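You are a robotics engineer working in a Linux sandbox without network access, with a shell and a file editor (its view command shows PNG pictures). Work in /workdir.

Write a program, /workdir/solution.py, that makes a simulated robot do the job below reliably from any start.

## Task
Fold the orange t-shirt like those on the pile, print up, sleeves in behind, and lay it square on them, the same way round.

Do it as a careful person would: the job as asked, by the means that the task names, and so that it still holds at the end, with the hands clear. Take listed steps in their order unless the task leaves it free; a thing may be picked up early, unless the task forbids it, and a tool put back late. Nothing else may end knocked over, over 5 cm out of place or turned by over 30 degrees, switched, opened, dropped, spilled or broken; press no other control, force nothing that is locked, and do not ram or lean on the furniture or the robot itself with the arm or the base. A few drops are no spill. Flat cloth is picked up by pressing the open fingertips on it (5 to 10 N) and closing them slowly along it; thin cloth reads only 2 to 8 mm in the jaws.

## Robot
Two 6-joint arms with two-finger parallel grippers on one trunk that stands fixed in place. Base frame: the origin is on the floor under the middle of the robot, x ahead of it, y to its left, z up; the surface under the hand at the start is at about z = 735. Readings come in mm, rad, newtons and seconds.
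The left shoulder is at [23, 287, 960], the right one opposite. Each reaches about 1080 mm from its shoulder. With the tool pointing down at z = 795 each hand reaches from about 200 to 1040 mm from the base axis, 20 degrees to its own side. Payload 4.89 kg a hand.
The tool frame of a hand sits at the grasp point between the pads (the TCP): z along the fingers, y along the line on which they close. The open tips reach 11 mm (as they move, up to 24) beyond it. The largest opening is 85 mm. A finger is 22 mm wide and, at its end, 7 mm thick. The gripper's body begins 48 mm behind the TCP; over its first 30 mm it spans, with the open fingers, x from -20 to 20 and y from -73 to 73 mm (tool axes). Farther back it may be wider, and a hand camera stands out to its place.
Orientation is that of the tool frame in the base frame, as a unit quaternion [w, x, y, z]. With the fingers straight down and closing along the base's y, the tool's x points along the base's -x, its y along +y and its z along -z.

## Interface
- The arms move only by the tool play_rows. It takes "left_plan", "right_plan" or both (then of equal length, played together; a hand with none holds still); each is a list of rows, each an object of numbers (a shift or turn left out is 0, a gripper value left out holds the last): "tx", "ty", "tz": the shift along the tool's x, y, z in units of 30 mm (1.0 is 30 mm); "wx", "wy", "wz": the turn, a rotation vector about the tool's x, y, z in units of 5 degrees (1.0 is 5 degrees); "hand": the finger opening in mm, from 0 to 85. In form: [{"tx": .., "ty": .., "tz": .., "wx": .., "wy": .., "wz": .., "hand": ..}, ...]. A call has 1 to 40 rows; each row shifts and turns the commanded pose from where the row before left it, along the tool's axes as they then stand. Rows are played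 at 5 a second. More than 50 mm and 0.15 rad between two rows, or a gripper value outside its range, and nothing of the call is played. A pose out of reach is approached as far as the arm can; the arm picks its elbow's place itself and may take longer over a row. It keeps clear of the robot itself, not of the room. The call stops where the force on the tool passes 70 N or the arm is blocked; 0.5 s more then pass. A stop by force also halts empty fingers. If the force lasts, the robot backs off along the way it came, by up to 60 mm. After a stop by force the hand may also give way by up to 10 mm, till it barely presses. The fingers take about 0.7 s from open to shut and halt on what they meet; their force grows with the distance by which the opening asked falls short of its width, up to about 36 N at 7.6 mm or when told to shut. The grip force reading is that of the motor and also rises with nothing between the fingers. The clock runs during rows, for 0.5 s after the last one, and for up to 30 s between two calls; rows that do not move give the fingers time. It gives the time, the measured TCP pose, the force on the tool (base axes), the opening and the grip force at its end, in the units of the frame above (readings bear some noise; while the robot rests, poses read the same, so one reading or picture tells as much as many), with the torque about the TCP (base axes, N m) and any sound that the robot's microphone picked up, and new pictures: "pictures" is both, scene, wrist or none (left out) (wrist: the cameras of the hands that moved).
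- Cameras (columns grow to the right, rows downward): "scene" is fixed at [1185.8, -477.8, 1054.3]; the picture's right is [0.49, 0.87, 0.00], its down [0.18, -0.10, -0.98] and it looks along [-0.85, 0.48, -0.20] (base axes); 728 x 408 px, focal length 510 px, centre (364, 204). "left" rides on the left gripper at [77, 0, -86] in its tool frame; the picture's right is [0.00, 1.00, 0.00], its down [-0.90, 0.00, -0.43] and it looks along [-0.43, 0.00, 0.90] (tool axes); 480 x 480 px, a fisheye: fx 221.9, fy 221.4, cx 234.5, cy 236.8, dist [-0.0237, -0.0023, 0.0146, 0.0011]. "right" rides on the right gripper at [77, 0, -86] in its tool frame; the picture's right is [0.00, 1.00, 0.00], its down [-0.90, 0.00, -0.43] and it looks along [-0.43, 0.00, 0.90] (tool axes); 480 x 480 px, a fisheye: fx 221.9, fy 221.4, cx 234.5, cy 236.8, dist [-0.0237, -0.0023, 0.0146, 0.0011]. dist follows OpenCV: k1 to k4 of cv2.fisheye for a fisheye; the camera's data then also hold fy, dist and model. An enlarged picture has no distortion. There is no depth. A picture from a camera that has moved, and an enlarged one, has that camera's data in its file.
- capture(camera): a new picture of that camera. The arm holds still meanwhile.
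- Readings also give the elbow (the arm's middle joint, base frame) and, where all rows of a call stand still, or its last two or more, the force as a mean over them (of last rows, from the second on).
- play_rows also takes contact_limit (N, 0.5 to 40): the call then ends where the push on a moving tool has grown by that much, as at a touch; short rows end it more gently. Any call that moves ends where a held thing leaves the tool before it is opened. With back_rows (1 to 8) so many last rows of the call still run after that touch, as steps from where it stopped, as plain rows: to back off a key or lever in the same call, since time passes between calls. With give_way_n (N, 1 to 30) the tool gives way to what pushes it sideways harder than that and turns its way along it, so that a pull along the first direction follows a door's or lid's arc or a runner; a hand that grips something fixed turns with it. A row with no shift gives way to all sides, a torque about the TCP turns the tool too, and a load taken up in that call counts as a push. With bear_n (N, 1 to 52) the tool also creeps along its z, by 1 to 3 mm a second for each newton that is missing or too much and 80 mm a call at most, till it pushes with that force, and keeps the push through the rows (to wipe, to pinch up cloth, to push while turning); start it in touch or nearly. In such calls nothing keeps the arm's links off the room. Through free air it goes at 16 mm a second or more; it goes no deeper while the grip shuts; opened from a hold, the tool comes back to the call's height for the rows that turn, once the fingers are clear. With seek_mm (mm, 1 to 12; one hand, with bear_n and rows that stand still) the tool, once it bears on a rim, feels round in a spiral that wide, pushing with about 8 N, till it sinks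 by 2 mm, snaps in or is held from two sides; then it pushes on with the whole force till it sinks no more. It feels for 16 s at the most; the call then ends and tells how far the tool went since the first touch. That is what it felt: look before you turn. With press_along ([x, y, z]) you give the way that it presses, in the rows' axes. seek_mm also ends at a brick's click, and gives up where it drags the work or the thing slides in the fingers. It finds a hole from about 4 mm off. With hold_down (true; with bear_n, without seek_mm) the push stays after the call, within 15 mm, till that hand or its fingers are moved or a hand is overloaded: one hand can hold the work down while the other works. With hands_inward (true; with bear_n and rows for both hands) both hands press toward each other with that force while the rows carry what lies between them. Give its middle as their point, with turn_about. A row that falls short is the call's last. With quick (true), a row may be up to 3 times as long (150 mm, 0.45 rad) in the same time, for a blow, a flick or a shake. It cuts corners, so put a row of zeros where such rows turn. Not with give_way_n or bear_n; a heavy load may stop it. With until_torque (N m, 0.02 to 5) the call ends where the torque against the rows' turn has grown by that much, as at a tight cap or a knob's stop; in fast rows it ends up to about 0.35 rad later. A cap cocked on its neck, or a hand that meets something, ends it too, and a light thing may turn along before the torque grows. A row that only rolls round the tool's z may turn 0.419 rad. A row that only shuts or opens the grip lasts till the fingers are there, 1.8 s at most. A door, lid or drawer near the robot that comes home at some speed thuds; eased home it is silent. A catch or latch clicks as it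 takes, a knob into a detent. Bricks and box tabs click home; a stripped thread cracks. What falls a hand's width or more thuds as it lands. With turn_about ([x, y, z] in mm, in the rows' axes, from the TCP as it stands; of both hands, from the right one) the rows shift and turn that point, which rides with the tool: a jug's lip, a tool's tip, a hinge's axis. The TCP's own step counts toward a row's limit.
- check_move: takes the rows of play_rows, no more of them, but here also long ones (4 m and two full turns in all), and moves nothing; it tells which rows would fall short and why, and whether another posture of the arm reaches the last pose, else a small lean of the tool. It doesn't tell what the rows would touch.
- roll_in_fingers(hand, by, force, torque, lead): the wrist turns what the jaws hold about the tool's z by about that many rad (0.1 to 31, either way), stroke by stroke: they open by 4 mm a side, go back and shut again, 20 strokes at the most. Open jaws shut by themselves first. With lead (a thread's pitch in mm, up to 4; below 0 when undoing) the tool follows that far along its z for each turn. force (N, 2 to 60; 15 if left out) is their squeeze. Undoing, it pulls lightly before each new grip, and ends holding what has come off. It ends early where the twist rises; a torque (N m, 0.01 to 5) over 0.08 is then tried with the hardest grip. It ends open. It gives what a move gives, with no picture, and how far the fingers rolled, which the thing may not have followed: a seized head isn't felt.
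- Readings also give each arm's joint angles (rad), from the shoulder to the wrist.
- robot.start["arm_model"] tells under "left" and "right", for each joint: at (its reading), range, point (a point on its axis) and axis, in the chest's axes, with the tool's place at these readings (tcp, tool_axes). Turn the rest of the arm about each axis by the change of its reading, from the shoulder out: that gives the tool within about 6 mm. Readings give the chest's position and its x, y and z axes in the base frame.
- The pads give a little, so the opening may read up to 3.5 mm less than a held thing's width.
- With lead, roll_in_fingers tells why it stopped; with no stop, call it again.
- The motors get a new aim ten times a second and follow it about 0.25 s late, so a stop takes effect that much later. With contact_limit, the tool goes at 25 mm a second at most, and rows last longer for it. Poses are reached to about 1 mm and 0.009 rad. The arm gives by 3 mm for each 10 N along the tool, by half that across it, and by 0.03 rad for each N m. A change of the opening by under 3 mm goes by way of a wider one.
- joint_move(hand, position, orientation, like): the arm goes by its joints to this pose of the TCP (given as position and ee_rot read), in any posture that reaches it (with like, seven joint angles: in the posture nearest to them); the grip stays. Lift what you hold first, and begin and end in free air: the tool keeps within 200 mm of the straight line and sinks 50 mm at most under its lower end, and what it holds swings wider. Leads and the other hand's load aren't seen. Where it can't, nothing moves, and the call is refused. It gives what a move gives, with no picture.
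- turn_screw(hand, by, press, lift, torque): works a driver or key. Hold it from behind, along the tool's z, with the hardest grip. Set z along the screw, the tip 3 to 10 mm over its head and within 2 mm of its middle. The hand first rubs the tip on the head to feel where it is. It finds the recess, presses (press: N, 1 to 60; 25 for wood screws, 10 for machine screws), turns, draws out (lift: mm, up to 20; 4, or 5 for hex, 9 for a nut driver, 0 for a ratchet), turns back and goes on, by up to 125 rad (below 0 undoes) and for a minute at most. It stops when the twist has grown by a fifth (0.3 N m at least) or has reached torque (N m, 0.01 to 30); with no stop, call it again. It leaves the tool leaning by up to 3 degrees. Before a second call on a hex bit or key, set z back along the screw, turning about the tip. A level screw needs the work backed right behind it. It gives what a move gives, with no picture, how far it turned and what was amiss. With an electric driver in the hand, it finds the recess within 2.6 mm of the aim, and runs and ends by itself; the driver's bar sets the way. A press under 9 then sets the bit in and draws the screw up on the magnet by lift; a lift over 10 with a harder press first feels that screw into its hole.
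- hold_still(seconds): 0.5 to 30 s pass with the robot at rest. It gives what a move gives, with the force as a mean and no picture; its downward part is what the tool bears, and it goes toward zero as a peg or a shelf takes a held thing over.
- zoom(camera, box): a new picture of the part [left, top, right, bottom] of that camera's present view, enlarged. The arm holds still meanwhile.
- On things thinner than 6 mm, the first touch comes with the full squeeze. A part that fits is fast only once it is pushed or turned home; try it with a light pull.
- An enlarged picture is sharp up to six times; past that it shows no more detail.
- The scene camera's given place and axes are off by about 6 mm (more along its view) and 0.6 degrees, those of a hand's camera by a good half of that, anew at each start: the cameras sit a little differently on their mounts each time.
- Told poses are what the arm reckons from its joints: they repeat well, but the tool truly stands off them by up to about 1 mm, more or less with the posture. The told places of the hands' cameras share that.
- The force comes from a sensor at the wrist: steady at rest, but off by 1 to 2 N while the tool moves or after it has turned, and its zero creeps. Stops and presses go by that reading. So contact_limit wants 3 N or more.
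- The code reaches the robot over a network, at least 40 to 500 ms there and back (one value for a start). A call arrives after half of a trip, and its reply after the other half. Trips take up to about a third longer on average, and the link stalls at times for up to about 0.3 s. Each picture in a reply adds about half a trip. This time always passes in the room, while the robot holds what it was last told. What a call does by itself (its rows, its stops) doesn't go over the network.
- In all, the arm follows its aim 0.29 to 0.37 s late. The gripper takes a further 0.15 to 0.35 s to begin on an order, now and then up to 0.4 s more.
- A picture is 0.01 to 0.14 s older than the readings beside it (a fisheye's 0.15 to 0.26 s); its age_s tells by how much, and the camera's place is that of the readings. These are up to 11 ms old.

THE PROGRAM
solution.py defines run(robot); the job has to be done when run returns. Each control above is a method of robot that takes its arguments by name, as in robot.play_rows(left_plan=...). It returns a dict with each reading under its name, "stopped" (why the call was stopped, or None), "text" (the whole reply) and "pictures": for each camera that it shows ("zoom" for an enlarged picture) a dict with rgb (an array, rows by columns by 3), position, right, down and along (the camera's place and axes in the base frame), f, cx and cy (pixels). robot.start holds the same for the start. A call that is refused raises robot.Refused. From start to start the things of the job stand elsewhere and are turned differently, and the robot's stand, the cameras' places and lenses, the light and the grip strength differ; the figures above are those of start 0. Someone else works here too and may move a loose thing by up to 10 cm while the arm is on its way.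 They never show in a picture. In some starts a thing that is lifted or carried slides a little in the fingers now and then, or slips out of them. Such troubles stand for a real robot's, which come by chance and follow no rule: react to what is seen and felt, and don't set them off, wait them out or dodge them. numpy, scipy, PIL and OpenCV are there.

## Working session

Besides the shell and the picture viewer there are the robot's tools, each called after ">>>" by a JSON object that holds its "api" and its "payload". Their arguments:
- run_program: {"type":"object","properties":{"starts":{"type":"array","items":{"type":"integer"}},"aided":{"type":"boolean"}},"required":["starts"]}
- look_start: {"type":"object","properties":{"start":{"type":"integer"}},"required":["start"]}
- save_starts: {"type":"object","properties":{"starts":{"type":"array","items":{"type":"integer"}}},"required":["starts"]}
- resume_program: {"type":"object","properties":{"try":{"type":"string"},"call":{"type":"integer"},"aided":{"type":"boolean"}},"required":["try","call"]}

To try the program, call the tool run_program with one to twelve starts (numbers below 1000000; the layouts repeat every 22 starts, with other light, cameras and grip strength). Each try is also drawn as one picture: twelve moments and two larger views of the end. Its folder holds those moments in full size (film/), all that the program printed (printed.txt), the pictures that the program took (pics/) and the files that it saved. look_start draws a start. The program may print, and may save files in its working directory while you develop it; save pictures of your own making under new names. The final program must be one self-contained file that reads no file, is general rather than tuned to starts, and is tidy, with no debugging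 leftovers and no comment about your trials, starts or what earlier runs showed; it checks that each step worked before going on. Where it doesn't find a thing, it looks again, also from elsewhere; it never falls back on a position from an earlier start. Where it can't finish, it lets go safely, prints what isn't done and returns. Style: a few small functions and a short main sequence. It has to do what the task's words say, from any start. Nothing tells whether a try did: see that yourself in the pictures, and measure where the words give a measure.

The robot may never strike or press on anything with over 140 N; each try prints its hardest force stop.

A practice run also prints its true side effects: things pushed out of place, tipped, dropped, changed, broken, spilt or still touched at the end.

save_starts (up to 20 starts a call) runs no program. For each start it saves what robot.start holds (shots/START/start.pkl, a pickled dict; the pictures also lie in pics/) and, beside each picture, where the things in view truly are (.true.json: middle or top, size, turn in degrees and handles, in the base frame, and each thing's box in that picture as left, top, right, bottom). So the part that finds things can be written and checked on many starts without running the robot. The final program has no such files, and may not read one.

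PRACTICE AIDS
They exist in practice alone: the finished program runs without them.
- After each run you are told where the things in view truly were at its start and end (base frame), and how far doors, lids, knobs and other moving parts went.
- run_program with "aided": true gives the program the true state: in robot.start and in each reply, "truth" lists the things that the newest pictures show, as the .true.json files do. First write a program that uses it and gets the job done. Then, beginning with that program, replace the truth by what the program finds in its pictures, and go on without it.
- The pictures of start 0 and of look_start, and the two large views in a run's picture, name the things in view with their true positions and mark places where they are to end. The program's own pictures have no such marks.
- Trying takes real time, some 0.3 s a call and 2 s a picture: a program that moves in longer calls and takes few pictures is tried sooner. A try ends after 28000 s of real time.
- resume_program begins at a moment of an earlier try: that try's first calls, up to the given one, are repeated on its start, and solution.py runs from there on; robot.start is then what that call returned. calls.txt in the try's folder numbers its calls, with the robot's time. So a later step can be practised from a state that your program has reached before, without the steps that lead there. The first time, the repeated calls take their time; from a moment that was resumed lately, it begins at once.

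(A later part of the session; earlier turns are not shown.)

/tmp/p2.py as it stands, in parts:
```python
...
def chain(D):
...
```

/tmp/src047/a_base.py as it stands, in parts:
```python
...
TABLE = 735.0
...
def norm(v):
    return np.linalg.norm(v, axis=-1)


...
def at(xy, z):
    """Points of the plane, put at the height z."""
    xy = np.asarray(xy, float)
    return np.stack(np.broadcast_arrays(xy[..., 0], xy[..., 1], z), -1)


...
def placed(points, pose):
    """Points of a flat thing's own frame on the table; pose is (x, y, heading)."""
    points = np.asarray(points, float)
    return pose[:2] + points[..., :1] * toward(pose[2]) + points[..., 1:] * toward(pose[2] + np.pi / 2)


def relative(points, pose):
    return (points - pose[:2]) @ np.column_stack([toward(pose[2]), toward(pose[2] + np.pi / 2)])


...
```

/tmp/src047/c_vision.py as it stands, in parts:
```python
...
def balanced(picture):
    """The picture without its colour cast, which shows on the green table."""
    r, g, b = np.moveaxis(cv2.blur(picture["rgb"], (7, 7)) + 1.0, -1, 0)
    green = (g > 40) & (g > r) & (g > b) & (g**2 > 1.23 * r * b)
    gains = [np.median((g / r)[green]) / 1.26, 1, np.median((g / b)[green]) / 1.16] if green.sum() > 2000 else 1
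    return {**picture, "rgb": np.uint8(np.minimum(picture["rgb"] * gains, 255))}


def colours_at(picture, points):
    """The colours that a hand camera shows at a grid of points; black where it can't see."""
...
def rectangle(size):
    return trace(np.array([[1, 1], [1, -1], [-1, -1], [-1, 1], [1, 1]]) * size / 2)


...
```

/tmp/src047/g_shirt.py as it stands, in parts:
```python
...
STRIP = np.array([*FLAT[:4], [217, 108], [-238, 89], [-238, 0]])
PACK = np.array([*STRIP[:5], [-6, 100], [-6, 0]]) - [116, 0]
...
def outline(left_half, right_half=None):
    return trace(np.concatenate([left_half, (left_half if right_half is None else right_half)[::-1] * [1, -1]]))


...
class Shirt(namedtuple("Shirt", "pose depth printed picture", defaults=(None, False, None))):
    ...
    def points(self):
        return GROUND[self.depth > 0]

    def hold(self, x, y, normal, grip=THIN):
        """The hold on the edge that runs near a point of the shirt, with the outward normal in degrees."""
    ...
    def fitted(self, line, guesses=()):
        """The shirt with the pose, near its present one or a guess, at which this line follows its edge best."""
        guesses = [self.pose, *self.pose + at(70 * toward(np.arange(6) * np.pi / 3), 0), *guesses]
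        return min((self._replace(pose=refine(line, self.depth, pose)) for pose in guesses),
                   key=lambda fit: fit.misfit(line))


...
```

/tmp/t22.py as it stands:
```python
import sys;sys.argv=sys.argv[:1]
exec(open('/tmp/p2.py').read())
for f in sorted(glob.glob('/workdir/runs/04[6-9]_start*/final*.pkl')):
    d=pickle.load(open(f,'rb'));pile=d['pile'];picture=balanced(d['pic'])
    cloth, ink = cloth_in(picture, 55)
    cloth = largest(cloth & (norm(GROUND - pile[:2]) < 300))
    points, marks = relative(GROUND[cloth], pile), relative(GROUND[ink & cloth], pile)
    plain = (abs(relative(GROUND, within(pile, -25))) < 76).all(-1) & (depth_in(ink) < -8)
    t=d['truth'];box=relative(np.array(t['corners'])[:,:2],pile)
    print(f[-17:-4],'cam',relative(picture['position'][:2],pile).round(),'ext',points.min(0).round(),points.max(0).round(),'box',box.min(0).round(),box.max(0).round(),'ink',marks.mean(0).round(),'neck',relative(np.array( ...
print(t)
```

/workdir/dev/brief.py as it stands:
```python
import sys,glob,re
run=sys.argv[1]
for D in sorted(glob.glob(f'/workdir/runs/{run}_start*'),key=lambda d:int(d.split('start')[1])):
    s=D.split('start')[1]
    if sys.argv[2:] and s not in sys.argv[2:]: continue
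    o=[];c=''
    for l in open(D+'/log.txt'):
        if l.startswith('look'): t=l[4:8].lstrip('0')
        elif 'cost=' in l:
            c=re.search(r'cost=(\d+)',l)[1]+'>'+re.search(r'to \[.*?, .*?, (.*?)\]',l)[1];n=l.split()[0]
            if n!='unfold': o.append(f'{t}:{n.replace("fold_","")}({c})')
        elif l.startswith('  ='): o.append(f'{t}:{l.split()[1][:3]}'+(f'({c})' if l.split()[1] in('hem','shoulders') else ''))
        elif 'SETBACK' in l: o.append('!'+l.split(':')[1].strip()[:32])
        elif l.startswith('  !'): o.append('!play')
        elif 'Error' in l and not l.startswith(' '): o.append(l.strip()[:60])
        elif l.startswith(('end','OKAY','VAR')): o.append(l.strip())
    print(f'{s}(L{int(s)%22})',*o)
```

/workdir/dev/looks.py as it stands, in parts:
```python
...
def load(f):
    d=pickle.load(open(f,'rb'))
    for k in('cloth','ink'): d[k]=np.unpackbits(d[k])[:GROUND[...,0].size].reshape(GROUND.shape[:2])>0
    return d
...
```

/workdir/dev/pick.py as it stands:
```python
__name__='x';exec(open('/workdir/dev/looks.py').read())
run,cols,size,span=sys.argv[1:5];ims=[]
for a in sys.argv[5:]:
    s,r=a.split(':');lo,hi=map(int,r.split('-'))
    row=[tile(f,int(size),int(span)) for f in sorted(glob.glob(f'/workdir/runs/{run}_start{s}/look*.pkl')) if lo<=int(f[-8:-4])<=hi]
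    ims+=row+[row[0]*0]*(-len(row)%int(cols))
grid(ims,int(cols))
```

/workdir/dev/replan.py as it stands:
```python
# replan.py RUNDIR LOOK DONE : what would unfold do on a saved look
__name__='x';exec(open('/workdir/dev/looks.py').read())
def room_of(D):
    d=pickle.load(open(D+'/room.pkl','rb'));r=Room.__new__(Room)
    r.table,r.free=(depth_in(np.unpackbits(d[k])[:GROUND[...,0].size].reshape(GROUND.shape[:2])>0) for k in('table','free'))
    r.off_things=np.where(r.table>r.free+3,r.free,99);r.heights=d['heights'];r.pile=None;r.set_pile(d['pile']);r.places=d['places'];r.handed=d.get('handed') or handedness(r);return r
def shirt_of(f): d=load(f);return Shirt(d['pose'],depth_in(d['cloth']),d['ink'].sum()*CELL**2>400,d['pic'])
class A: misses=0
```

```bash
cd /workdir; sed -i "s/,'size',t\['size'\],'mid'.*/)/" /tmp/t22.py; python3 /tmp/t22.py | sed 's/  */ /g'; cat src/d_room.py
```

```text
198/final0434 cam [ 0. -0.] ext [-129. -108.] [121. 112.] box [-119. -101.] [110. 105.] ink [-26. 8.] neck [116. 10.] True 0.14
201/final0379 cam [0. 2.] ext [-122. -109.] [129. 120.] box [-120. -112.] [107. 118.] ink [-27. 7.] neck [118. -13.] True 0.14
203/final0712 cam [ 2. -0.] ext [-128. -107.] [132. 125.] box [-113. -110.] [130. 118.] ink [-11. 4.] neck [134. 7.] True 0.06
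205/final0458 cam [-0. 1.] ext [-126. -101.] [125. 118.] box [-125. -96.] [119. 116.] ink [-19. 1.] neck [121. 5.] True 0.13
208/final0660 cam [1. 0.] ext [-130. -109.] [132. 119.] box [-122. -106.] [130. 108.] ink [-22. 4.] neck [121. 12.] True 0.14
209/final0337 cam [ 2. -1.] ext [-128. -110.] [125. 128.] box [-118. -104.] [125. 129.] ink [-25. 3.] neck [120. 12.] True 0.12
209/final0687 cam [0. 0.] ext [-131. -125.] [121. 115.] box [-130. -135.] [113. 109.] ink [-19. 3.] neck [120. -10.] True 0.13
210/final0552 cam [ 0. -1.] ext [-128. -118.] [114. 130.] box [-121. -113.] [ 98. 120.] ink [-32. 8.] neck [94. 17.] True 0.12
213/final0362 cam [ 2. -1.] ext [-123. -106.] [130. 117.] box [-110. -96.] [129. 125.] ink [-10. 3.] neck [131. 7.] True 0.12
217/final0327 cam [-0. -0.] ext [-121. -122.] [132. 119.] box [-107. -114.] [133. 123.] ink [ 3. -12.] neck [136. -32.] False 0.11
219/final0376 cam [-38. 9.] ext [-126. -118.] [124. 117.] box [-119. -111.] [108. 114.] ink [-25. 5.] neck [119. 3.] True 0.16
223/final0651 cam [1. 2.] ext [-115. -109.] [131. 129.] box [-110. -110.] [117. 121.] ink [-11. -1.] neck [127. 2.] True 0.06
224/final0689 cam [ 0. -1.] ext [-131. -112.] [129. 102.] box [-114. -108.] [123. 90.] ink [-18. -12.] neck [128. -6.] True 0.12
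226/final0548 cam [1. 1.] ext [-125. -111.] [133. 128.] box [-119. -99.] [120. 132.] ink [-16. 1.] neck [125. 13.] True 0.11
228/final0535 cam [1. 1.] ext [-126. -106.] [130. 116.] box [-113. -105.] [118. 100.] ink [-21. -1.] neck [122. -4.] True 0.07
231/final0375 cam [1. 2.] ext [-130. -111.] [125. 128.] box [-121. -101.] [128. 127.] ink [-14. 19.] neck [124. 18.] True 0.14
231/final0753 cam [1. 2.] ext [-137. -129.] [141. 122.] box [-128. -141.] [140. 116.] ink [-11. -19.] neck [130. -61.] False 0.15
232/final0375 cam [ 1. -1.] ext [-141. -106.] [115. 105.] box [-126. -98.] [110. 104.] ink [-34. -6.] neck [112. 1.] True 0.08
232/final0763 cam [ 1. -2.] ext [-123. -122.] [133. 124.] box [-116. -102.] [118. 129.] ink [-12. 7.] neck [129. 11.] True 0.07
233/final0419 cam [ 0. -1.] ext [-129. -102.] [129. 135.] box [-115. -101.] [132. 133.] ink [-14. 27.] neck [124. 42.] False 0.22
234/final0513 cam [ 0. -0.] ext [-133. -123.] [132. 101.] box [-127. -130.] [127. 94.] ink [-24. -5.] neck [115. -41.] False 0.2
238/final0401 cam [ 0. -0.] ext [-120. -107.] [134. 139.] box [-108. -99.] [127. 148.] ink [-19. 24.] neck [126. 25.] False 0.06
238/final0766 cam [ 0. -0.] ext [-117. -107.] [131. 112.] box [-117. -86.] [122. 118.] ink [-22. 10.] neck [121. 20.] True 0.05
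239/final0341 cam [1. 0.] ext [-125. -119.] [132. 125.] box [-121. -103.] [126. 131.] ink [-11. 15.] neck [122. 34.] False 0.14
241/final0473 cam [-39. 9.] ext [-125. -124.] [124. 118.] box [-118. -109.] [115. 117.] ink [-22. -7.] neck [120. -7.] True 0.26
241/final0795 cam [-39. 11.] ext [-127. -114.] [132. 122.] box [-118. -99.] [123. 122.] ink [-7. 11.] neck [125. 15.] True 0.13
{'name': 'orange t-shirt', 'centre': [839.0, -330.0, 788.0], 'corners': [[696.0, -283.0, 797.0], [770.0, -464.0, 796.0], [989.0, -372.0, 794.0], [893.0, -179.0, 774.0]], 'top_z': 809.0, 'own_corners': [[904.0, -235.0, 785.0], [956.0, -402.0, 773.0], [930.0, -338.0, 783.0], [887.0, -257.0, 790.0]], 'lies_open': 0.31, 'neck': [952.0, -271.0, 775.0]}
# ---------------------------------------------------------------- the table and what stands on it

FOLDED = np.array([226.0, 200.0])
PILE_HEIGHT = 41.0
VOXEL = 10.0


def find_pile(cloth, ink):
    """The pose of the pile, heading for its collars, and how badly its outline fits."""
    depth = depth_in(cloth)
    pose, _ = locate(rectangle(FOLDED), depth)
    marks = relative(GROUND[ink], pose)
    marks = marks[norm(marks) < 100]
    if len(marks) < 100:
        return pose, np.inf
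    pose[2] += np.round(heading(-marks.mean(0)) / (np.pi / 2)) * np.pi / 2
    pose = refine(rectangle(FOLDED), depth, pose)
    return pose, np.median(abs(value_at(depth, placed(rectangle(FOLDED), pose))))


class Room:
    """Where the table is free, and how far everything is from the other things on it."""

    def __init__(self, pictures):
        views = [colours_at(picture, at(GROUND, TABLE)) for picture in pictures]
        seen = sum(view.any(0) for view in views)
        bare = sum(map(is_table, views)) >= np.clip(seen / 2, 1, 2)
        bare = largest(ndimage.binary_opening(bare, iterations=2))
        hull = cv2.convexHull(np.int32(np.argwhere(bare)[:, ::-1]))
        self.table = depth_in(cv2.fillConvexPoly(np.zeros(bare.shape, np.uint8), hull, 1) > 0)
        orange = ndimage.binary_fill_holes(sum(map(is_orange, views)) > seen / 2)
        labels, count = ndimage.label(depth_in(orange) > 30)
        areas = np.bincount(labels.ravel()) * CELL**2
        self.cloth = depth_in((labels > 0) & (areas[labels] > 9000)) > -30
        things = ndimage.binary_opening(~bare & (self.table > 25) & (depth_in(self.cloth) < -45))
        self.off_things = -depth_in(things) - 10
        self.free = np.minimum(self.table, self.off_things)
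        self.heights = self.heights_of(depth_in(things)[::4, ::4] > -15, pictures)
        self.space = self.space_over(self.heights)
        self.pile = self.off_pile = self.open = self.places = self.handed = None

    @staticmethod
    def heights_of(things, pictures):
        """A thing ends where the table shows behind it."""
        levels = np.arange(40, 330, VOXEL)
        points = at(GROUND[::4, ::4][things][:, None], TABLE + levels)
        empty = np.any([is_table(colours_at(picture, points)) for picture in pictures], 0)
        heights = np.zeros(things.shape)
        heights[things] = np.where(empty, levels, levels[-1]).min(1)
        return ndimage.maximum_filter(heights, 3) * things

    @staticmethod
    def space_over(heights):
        return ndimage.distance_transform_edt(np.arange(0, 560, VOXEL) > heights[..., None]) * VOXEL

    def set_pile(self, pose):
        if self.pile is None or norm((pose - self.pile)[:2]) > 15:
            self.places = None
        self.pile = pose
        self.off_pile = (abs(relative(GROUND, pose)) - FOLDED / 2 - 12).max(-1)
        self.open = np.minimum(self.free, self.off_pile)
        self.space = self.space_over(np.maximum(self.heights, PILE_HEIGHT * (self.off_pile[::4, ::4] < 0)))

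    def beside_pile(self, picture, points):
        """Which points of the table a picture shows clear of the pile."""
        eye = picture["position"]
        over = points + (eye[:2] - points) * PILE_HEIGHT / (eye[2] - TABLE)
        return np.minimum(value_at(self.off_pile, points), value_at(self.off_pile, over)) > 3

    def clearance(self, balls):
        """How far an arm stays from the table and the things on it."""
        index = np.rint((balls - [*CORNER, TABLE]) / VOXEL).astype(int)
        index = np.clip(index, 0, np.array(self.space.shape) - 1)
        return (self.space[tuple(np.moveaxis(index, -1, 0))] - BALL_RADII).min(-1)
```

```bash
cd /workdir; ls shots | head -30; python3 - <<'E'
import json,glob
for s in sorted(glob.glob('shots/*'))[:3]:
    f=glob.glob(s+'/pics/*scene*.true.json')[0]
    d=json.load(open(f))
    for t in (d if isinstance(d,list) else d.get('things',d)):
        if 'shirt' in str(t) or 'pile' in str(t): print(s,t)
E
cat > /tmp/t23.py <<'E'
import sys;sys.argv=sys.argv[:1]
exec(open('/tmp/p2.py').read())
ims=[]
for f in [glob.glob(f'/workdir/runs/04[6-9]_start{s}/final*.pkl')[0] for s in (203,228,223)]:
    d=pickle.load(open(f,'rb'));pile=d['pile'];col=[]
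    for pic,z in ((d['before'],34),(d['pic'],55)):
        P=placed(np.moveaxis(np.mgrid[170:-170:-.8,170:-170:-.8],0,-1),pile)
        im=np.uint8(np.moveaxis(colours_at(balanced(pic),at(P,TABLE+z)),0,-1))[...,::-1].copy()
        q=lambda x,y:(int((170-y)/.8),int((170-x)/.8))
        cv2.rectangle(im,q(122,107.5),q(-122,-107.5),(255,255,0));cv2.rectangle(im,q(113,100),q(-113,-100),(255,0,0));col.append(im)
    ims.append(np.vstack(col))
cv2.imwrite('/workdir/v/a.png',np.hstack(ims))
E
python3 /tmp/t23.py
```

```text
0
1
10
108
11
114
12
13
130
14
15
16
17
18
19
2
20
21
22
23
26
3
4
42
48
5
6
64
7
70
shots/0 {'name': 'orange t-shirt', 'centre': [796.0, -135.0, 765.0], 'corners': [[780.0, -2.0, 750.0], [724.0, -213.0, 748.0], [864.0, -232.0, 741.0], [857.0, -55.0, 744.0]], 'top_z': 823.0, 'own_corners': [[747.0, -71.0, 737.0], [770.0, -151.0, 740.0], [735.0, -196.0, 736.0], [806.0, -30.0, 736.0]], 'lies_open': 0.17, 'neck': [860.0, -214.0, 744.0], 'box': [369, 307, 562, 408]}
shots/0 {'name': 'folded orange t-shirt', 'centre': [584.0, -417.0, 766.0], 'size': [215.0, 244.0, 21.0], 'yaw': -143.0, 'tilt': 0, 'foot_top_z': [756.0, 776.0], 'box': [37, 289, 284, 408]}
shots/0 {'name': 'folded orange t-shirt', 'centre': [587.0, -426.0, 745.0], 'size': [215.0, 244.0, 21.0], 'yaw': -145.0, 'tilt': 0, 'foot_top_z': [733.0, 757.0], 'box': [40, 328, 287, 408]}
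shots/1 {'name': 'orange t-shirt', 'centre': [661.0, -32.0, 765.0], 'corners': [[565.0, 61.0, 750.0], [654.0, -138.0, 748.0], [775.0, -64.0, 741.0], [658.0, 69.0, 744.0]], 'top_z': 823.0, 'own_corners': [[583.0, -13.0, 737.0], [651.0, -61.0, 740.0], [652.0, -117.0, 736.0], [603.0, 56.0, 736.0]], 'lies_open': 0.18, 'neck': [761.0, -53.0, 744.0], 'box': [302, 273, 468, 382]}
shots/1 {'name': 'folded orange t-shirt', 'centre': [654.0, -336.0, 766.0], 'size': [215.0, 244.0, 21.0], 'yaw': -76.0, 'tilt': 0, 'foot_top_z': [756.0, 776.0], 'box': [475, 380, 580, 408]}
shots/1 {'name': 'folded orange t-shirt', 'centre': [664.0, -323.0, 745.0], 'size': [215.0, 244.0, 21.0], 'yaw': -79.0, 'tilt': 0, 'foot_top_z': [733.0, 757.0]}
shots/10 {'name': 'orange t-shirt', 'centre': [617.0, 392.0, 765.0], 'corners': [[550.0, 508.0, 750.0], [580.0, 293.0, 748.0], [717.0, 329.0, 741.0], [642.0, 490.0, 744.0]], 'top_z': 823.0, 'own_corners': [[546.0, 432.0, 737.0], [598.0, 367.0, 740.0], [584.0, 313.0, 736.0], [585.0, 492.0, 736.0]], 'lies_open': 0.18, 'neck': [706.0, 344.0, 744.0], 'box': [349, 297, 522, 408]}
shots/10 {'name': 'folded orange t-shirt', 'centre': [517.0, 187.0, 766.0], 'size': [215.0, 244.0, 21.0], 'yaw': -96.0, 'tilt': 0, 'foot_top_z': [756.0, 776.0], 'box': [185, 256, 351, 365]}
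shots/10 {'name': 'folded orange t-shirt', 'centre': [527.0, 185.0, 745.0], 'size': [215.0, 244.0, 21.0], 'yaw': -98.0, 'tilt': 0, 'foot_top_z': [733.0, 757.0], 'box': [188, 279, 358, 384]}
```

View /workdir/v/a.png

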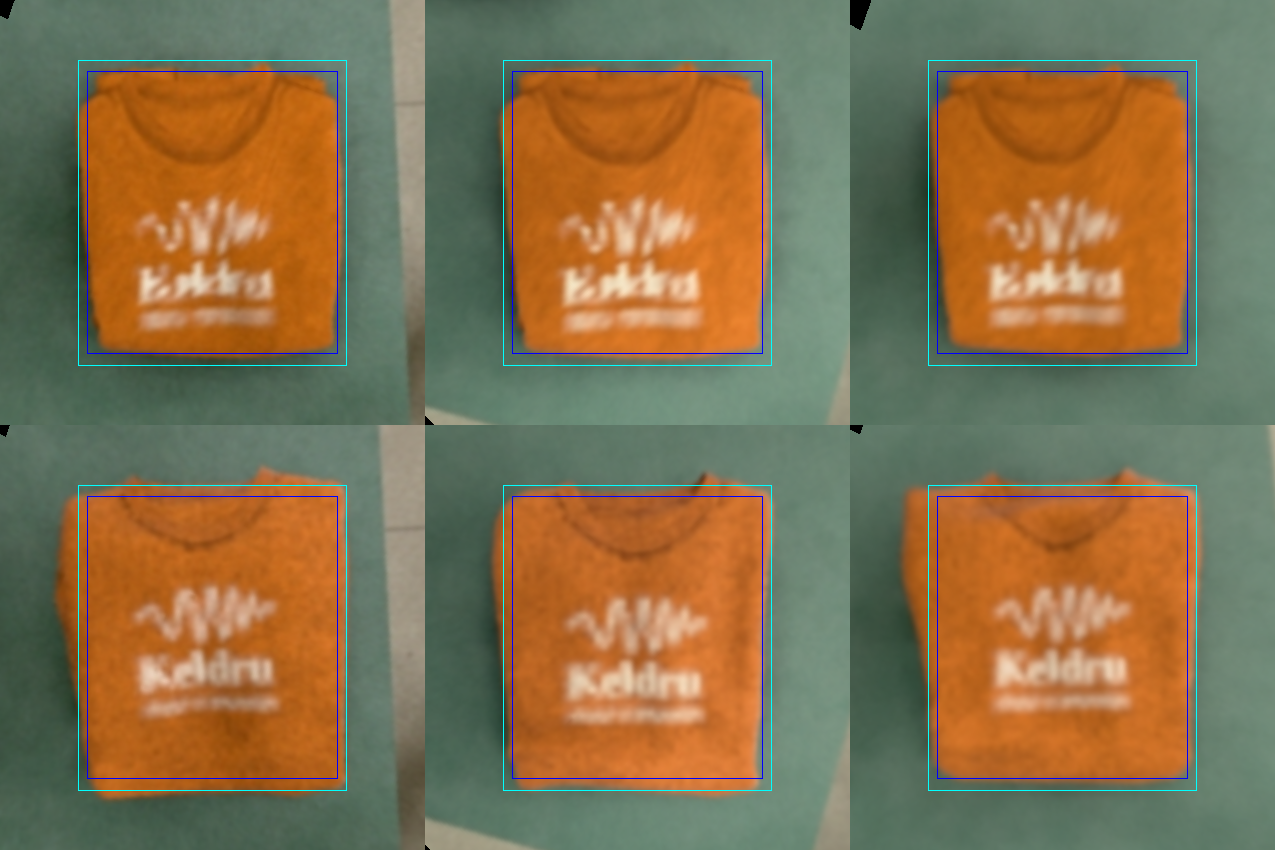

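```bash
cd /workdir; cat > /tmp/t24.py <<'E'
import sys;run=sys.argv[1];sys.argv=sys.argv[:1]
exec(open('/tmp/p2.py').read())
R=[]
for D in sorted(glob.glob(f'/workdir/runs/{run}_start*')):
    for (c,top) in chain(D):
        F=lambda n:[f for m,f in c if m==n]
        f=F('fold_in_half')[-1];w=next(iter(load(f)['ways'].values()));pull=norm(w[2,:2]-w[0,:2]) if len(w)>7 else 0
        s0=shirt_of(f).fitted(outline(STRIP));n0=np.array(load(f)['truth']['neck'][:2])
        hem=np.mean([relative(s0.hold(-238,y,180)[:2],s0.pose)[0]-27 for y in (66,-66)])
        f=F('deliver')[0];d=load(f);s=shirt_of(f).fitted(outline(PACK));n=np.array(d['truth']['neck'][:2])
        e=[relative(s.hold(-122,y,180)[:2],s.pose)[0]-27 for y in (75,0,-75)]
        R.append((round(pull),D[-3:],'strip len',round(relative(n0,s0.pose)[0]-hem),'moved',(relative(n0,s0.pose)-relative(n,s0.pose)).round(),'neck to fold',(relative(n,s.pose)[0]-e).round(),'total',np.ptp(relative(s.points(),s.pose),axis=0).round()))
for r in sorted(R,key=first): print(*r)
E
python3 /tmp/t24.py '04[67]'; python3 dev/brief.py 047 | cut -c1-400; python3 dev/pick.py 047 7 270 760 222:0-2000
```

```text
222(L2) 27:tra 82:tra 116:str 149:sho(42>-6) 184:Non 192:side(5>-7) 225:side(6>-8) !the shirt doesn't lie as it shou 259:tra 291:str 322:tra 355:str 386:hem(47>-6) 417:tra 456:tra 497:tra 526:str 558:tra 595:str 627:tra 662:str 695:hem(47>-6) 725:sho(42>-6) 761:hem(52>-6) 797:hem(53>-6) 828:sho(42>-6) 861:hem(52>-6) !the fingers caught no cloth [0.0 933:sho(41>-6) RuntimeError: time end real=3615
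223(L3) 20:tra 73:tra 105:str 137:sho(30>-12) 171:hem(35>-12) 200:sho(32>-12) !the fingers caught no cloth [4.5 261:hem(42>-12) 292:tra 321:str 351:tra !the fingers caught no cloth [0.0 426:str 458:sho(30>-12) 489:hem(39>-12) 519:Non 521:side(4>-12) 550:side(4>-12) 576:in_half(2>-12) 614:deliver(5>-51) !the shirt sticks out over the pi 668:lif 699:tra 736:str 767:tra 802:str 835:tra 864:str 892:tr
224(L4) 24:tra 82:tra 117:str 149:sho(4>156) 187:tra 220:str 252:tra 287:tra 320:tra 355:str 387:sho(4>-18) 417:hem(5>-18) 453:sho(4>-18) 492:Non 494:side(0>-18) 520:side(0>-17) 549:in_half(0>-17) 600:deliver(8>-35) 650:deliver(7>9) OKAY end real=3393
226(L6) 29:tra 86:tra 117:str 149:sho(19>108) 189:tra 223:str 260:sho(18>108) 301:hem(21>108) 334:sho(19>108) 373:hem(20>108) 407:Non 410:side(0>109) 439:side(3>109) 468:in_half(2>109) 509:deliver(0>-49) !the shirt sticks out over the pi 563:lif 598:tra 630:str 663:tra 694:str 726:sho(27>-18) 763:Non 766:side(5>-17) 808:side(4>-17) RuntimeError: time end real=3622
228(L8) 30:tra 88:tra 121:str 157:tra 192:str 230:tra 265:str 303:sho(21>102) 348:hem(22>102) 385:Non 387:side(0>101) 417:side(3>101) 448:in_half(2>102) 494:deliver(2>16) OKAY end real=2534
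231(L11) 26:tra 82:tra 114:str 146:sho(26>6) 182:hem(30>6) 216:Non 219:side(4>7) 253:side(2>6) 284:in_half(2>6) 328:deliver(10>-37) !the print is not in the middle 395:lif 428:tra 460:str 493:tra 526:str 560:sho(29>-108) 608:Non 611:side(2>-105) 641:side(6>-106) 671:in_half(3>-106) 712:deliver(3>-37) !the print is not in the middle 773:lif RuntimeError: time end real=3622
232(L12) 28:tra 87:tra 126:str 152:sho(26>12) 187:Non 190:side(1>16) 218:side(4>17) 248:in_half(2>17) 287:deliver(32>-34) 330:deliver(20>5) !the shirt sticks out over the pi 390:lif 427:tra 463:tra 502:str 532:sho(25>12) 565:Non 579:side(0>12) 606:side(2>13) 636:in_half(2>14) 676:deliver(32>-72) 720:deliver(18>5) !the shirt sticks out over the pi RuntimeError: time end real=3611
233(L13) 23:tra 81:str 109:tra 139:str 168:hem(17>102) 203:hem(19>102) 238:hem(19>102) 268:hem(19>102) 297:Non 300:side(1>103) 324:side(0>103) 351:in_half(4>103) 386:deliver(1>-58) !the print is not in the middle 434:lif 464:tra 494:str 524:tra 558:str 588:sho(19>108) 629:hem(19>102) 659:hem(19>102) 692:Non 695:side(0>103) 720:side(0>103) 745:in_half(4>103) RuntimeError: time end real=3623
234(L14) 27:tra 90:tra 129:str 161:tra 194:str 226:tra 263:str 296:sho(29>138) 333:hem(22>132) 368:Non 371:side(0>131) 399:side(5>131) 433:in_half(4>129) 475:deliver(0>-75) !the collar is not in the middle 530:lif 562:tra 603:str 635:sho(30>138) 676:hem(22>132) 711:hem(22>132) 747:Non 750:side(0>132) RuntimeError: time end real=3640
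238(L18) 26:tra 82:tra 115:str 145:sho(34>-12) 181:hem(43>-12) 215:sho(35>-12) 254:Non 257:side(4>-10) !play 294:side(5>-9) 323:in_half(3>-11) 359:deliver(3>-50) !the print is not in the middle 418:lif 448:tra 476:str 510:sho(34>-12) 546:hem(43>-12) 580:sho(35>-12) 619:Non 622:side(7>-14) 652:side(6>-13) 681:in_half(3>-12) 723:deliver(3>-51) OKAY end real=3455
239(L19) 20:tra 73:tra 104:str 136:sho(36>12) 172:hem(42>12) 204:Non 206:side(4>12) 234:side(10>12) 263:in_half(3>12) 300:deliver(7>-57) !the shirt sticks out over the pi 360:lif 392:tra 420:str 452:tra 486:str 521:sho(36>12) 555:tra 588:str 621:sho(36>12) 656:hem(45>12) 686:sho(39>12) 720:hem(47>12) 751:sho(38>12) 784:hem(46>12) 816:Non 818:side(4>11) 846:side(10>11) RuntimeError: time end real=3
241(L21) 24:tra 81:tra 121:str 148:hem(27>-180) 180:sho(30>12) 216:hem(31>12) 250:sho(27>12) 283:Non 287:side(0>13) 312:side(3>13) 340:in_half(2>13) 383:deliver(13>-72) 434:deliver(5>21) !the shirt is not smooth 485:lif 517:tra 544:tra 571:str 604:sho(29>-180) 638:hem(30>-180) 672:Non 674:side(2>178) 702:side(2>180) 728:in_half(3>-179) 761:deliver(2>21) OKAY end real=3575
```

View /workdir/v/a.png

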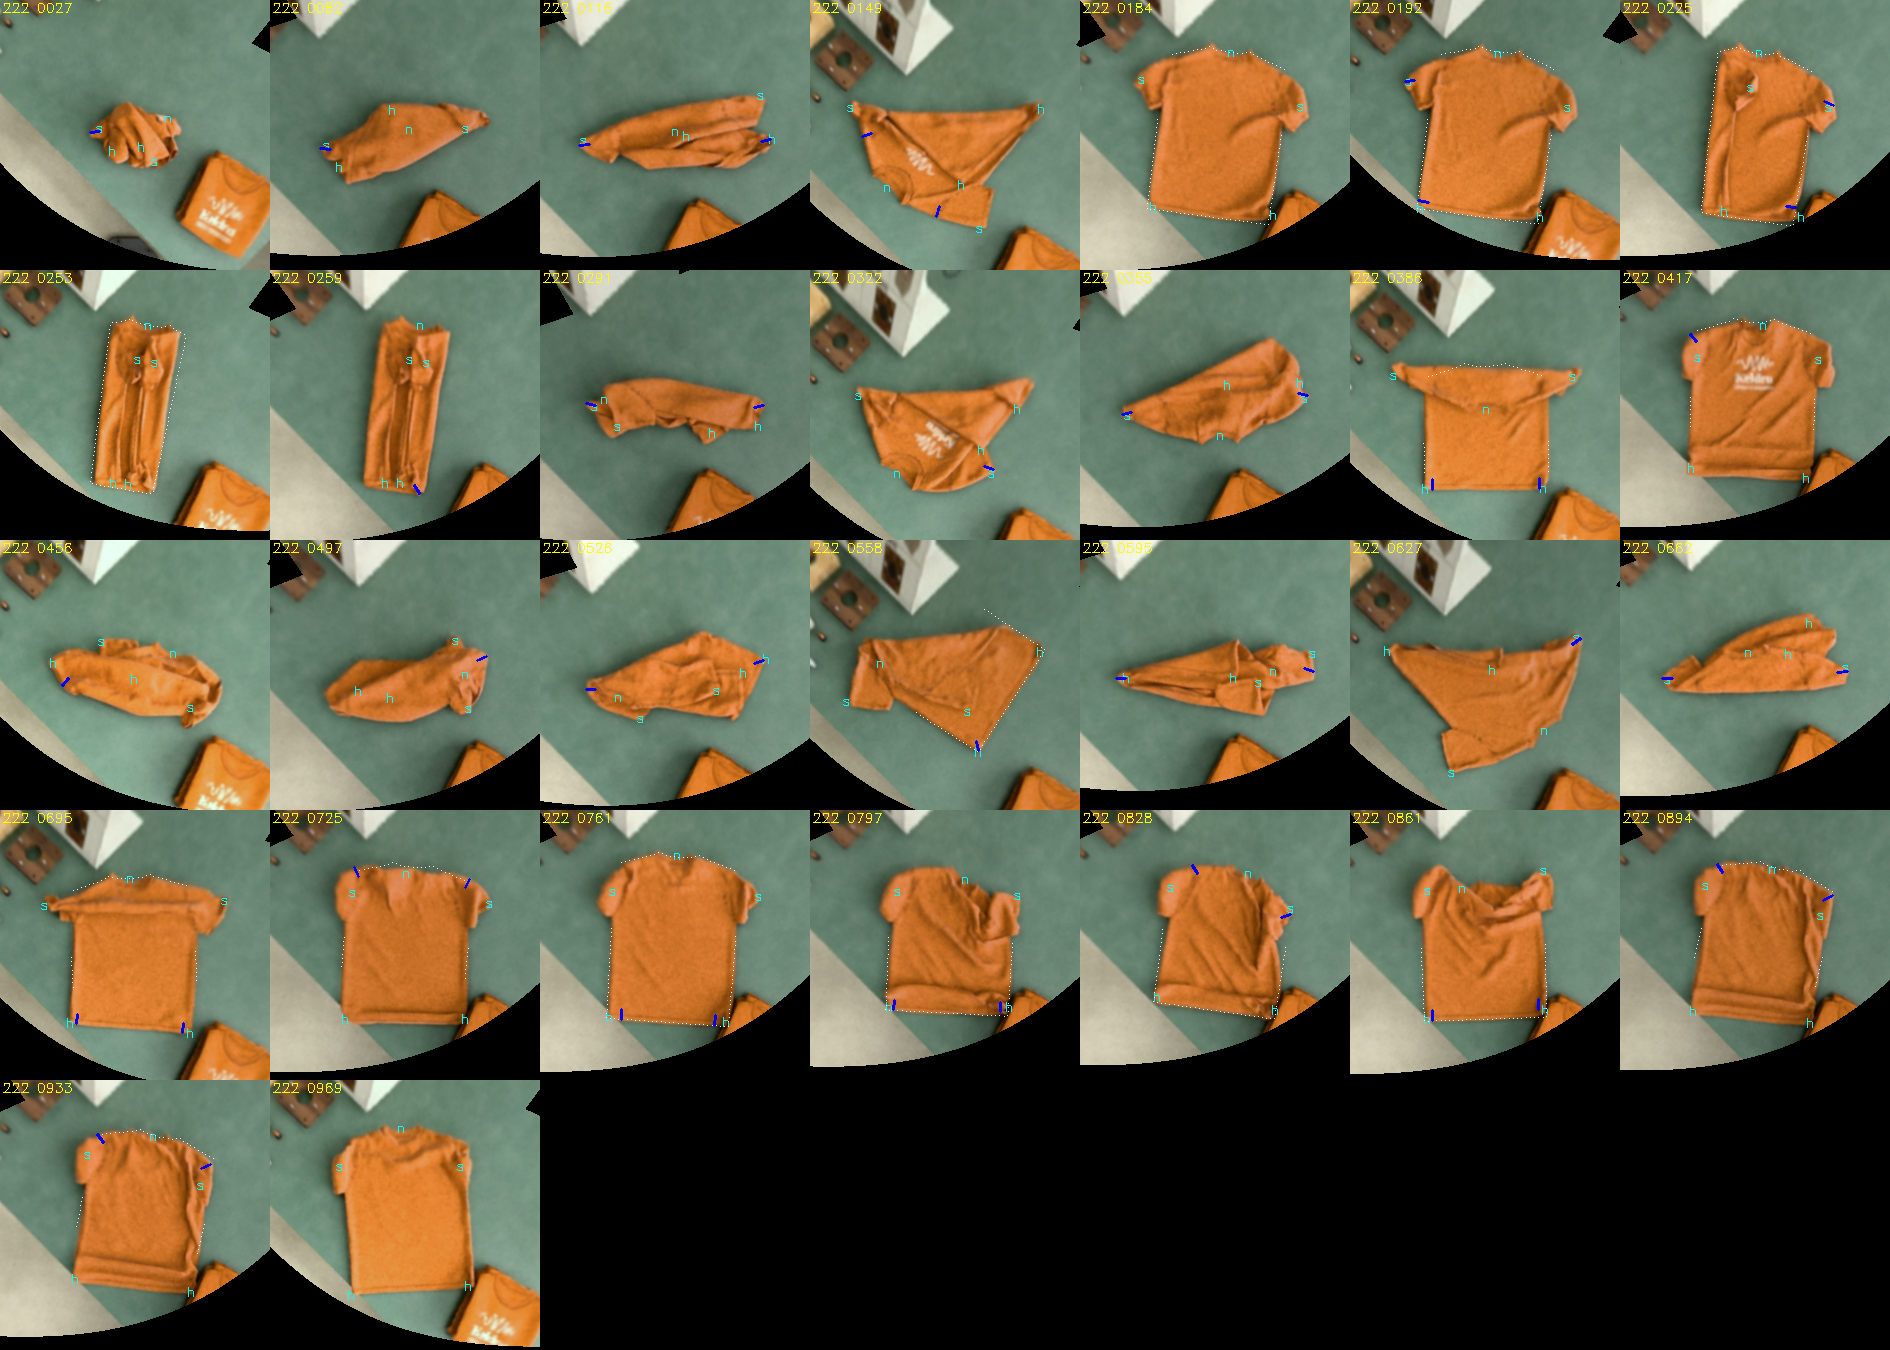

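```bash
cd /workdir; sed -i 's/run=sys.argv\[1\]/RUN=sys.argv[1]/; s/{run}/{RUN}/' /tmp/t24.py; python3 /tmp/t24.py '04[67]' | sed 's/  */ /g'; cat dev/sub.py; grep "! play" runs/047*/log.txt | cut -c1-400
```

```text
0 203 strip len 467 moved [ 4. -0.] neck to fold [248. 252. 248.] total [253. 211.]
0 224 strip len 478 moved [ 2. -0.] neck to fold [241. 241. 240.] total [248. 208.]
0 226 strip len 475 moved [1. 1.] neck to fold [239. 241. 237.] total [250. 213.]
0 228 strip len 473 moved [1. 1.] neck to fold [229. 233. 230.] total [244. 209.]
0 238 strip len 471 moved [-0. 1.] neck to fold [240. 244. 225.] total [251. 225.]
0 238 strip len 474 moved [ 4. -2.] neck to fold [236. 235. 227.] total [239. 201.]
70 198 strip len 472 moved [67. -4.] neck to fold [227. 229. 226.] total [237. 204.]
70 201 strip len 472 moved [72. 0.] neck to fold [227. 236. 232.] total [239. 219.]
70 205 strip len 473 moved [70. -7.] neck to fold [228. 232. 226.] total [238. 206.]
70 208 strip len 475 moved [69. 13.] neck to fold [227. 233. 234.] total [240. 213.]
70 209 strip len 466 moved [66. -4.] neck to fold [235. 230. 220.] total [248. 214.]
70 209 strip len 474 moved [70. 1.] neck to fold [230. 239. 235.] total [248. 229.]
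70 210 strip len 472 moved [76. 12.] neck to fold [219. 226. 221.] total [257. 223.]
70 213 strip len 475 moved [67. -3.] neck to fold [241. 242. 237.] total [250. 213.]
70 219 strip len 475 moved [74. 10.] neck to fold [228. 226. 226.] total [243. 214.]
70 223 strip len 466 moved [61. 7.] neck to fold [235. 240. 232.] total [245. 216.]
70 231 strip len 467 moved [ 67. -11.] neck to fold [229. 239. 235.] total [252. 219.]
70 232 strip len 474 moved [70. 8.] neck to fold [227. 233. 228.] total [247. 208.]
70 232 strip len 482 moved [73. 0.] neck to fold [243. 249. 242.] total [244. 214.]
70 233 strip len 475 moved [69. 11.] neck to fold [243. 243. 234.] total [256. 207.]
70 234 strip len 463 moved [ 64. -12.] neck to fold [228. 235. 235.] total [241. 207.]
70 241 strip len 457 moved [58. 9.] neck to fold [241. 239. 233.] total [257. 221.]
110 217 strip len 466 moved [110. 27.] neck to fold [230. 235. 221.] total [242. 214.]
110 231 strip len 470 moved [105. 16.] neck to fold [245. 244. 234.] total [253. 211.]
110 239 strip len 474 moved [108. 22.] neck to fold [239. 233. 224.] total [247. 207.]
110 241 strip len 472 moved [111. 2.] neck to fold [220. 229. 224.] total [236. 223.]
def sub(f,*prs):
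    s=open('/workdir/'+f).read()
    for a,b in zip(prs[::2],prs[1::2]):
        assert a in s,(f,a)
        s=s.replace(a,b)
    open('/workdir/'+f,'w').write(s)
def cut(f,a,b,new=''):
    f='/workdir/'+f;s=open(f).read();i=s.index(a);j=s.index(b,i) if b else len(s);open(f,'w').write(s[:i]+new+s[j:])
runs/047_start238/log.txt:  ! play None ['right hand out of reach, approached as far as the arm can: row 34 (row 34: the arm would meet the other arm; short by 8.0 mm and 0.0 rad)'] [([1011, 278, 812], [-0.012, 1.15, 0.0, 0.829, 2.466, 1.484, -0.157], 85.2), ([668, 277, 858], [0.764, 1.206, 0.0, 0.452, 1.808, 1.787, 0.93], 85.2)]
```

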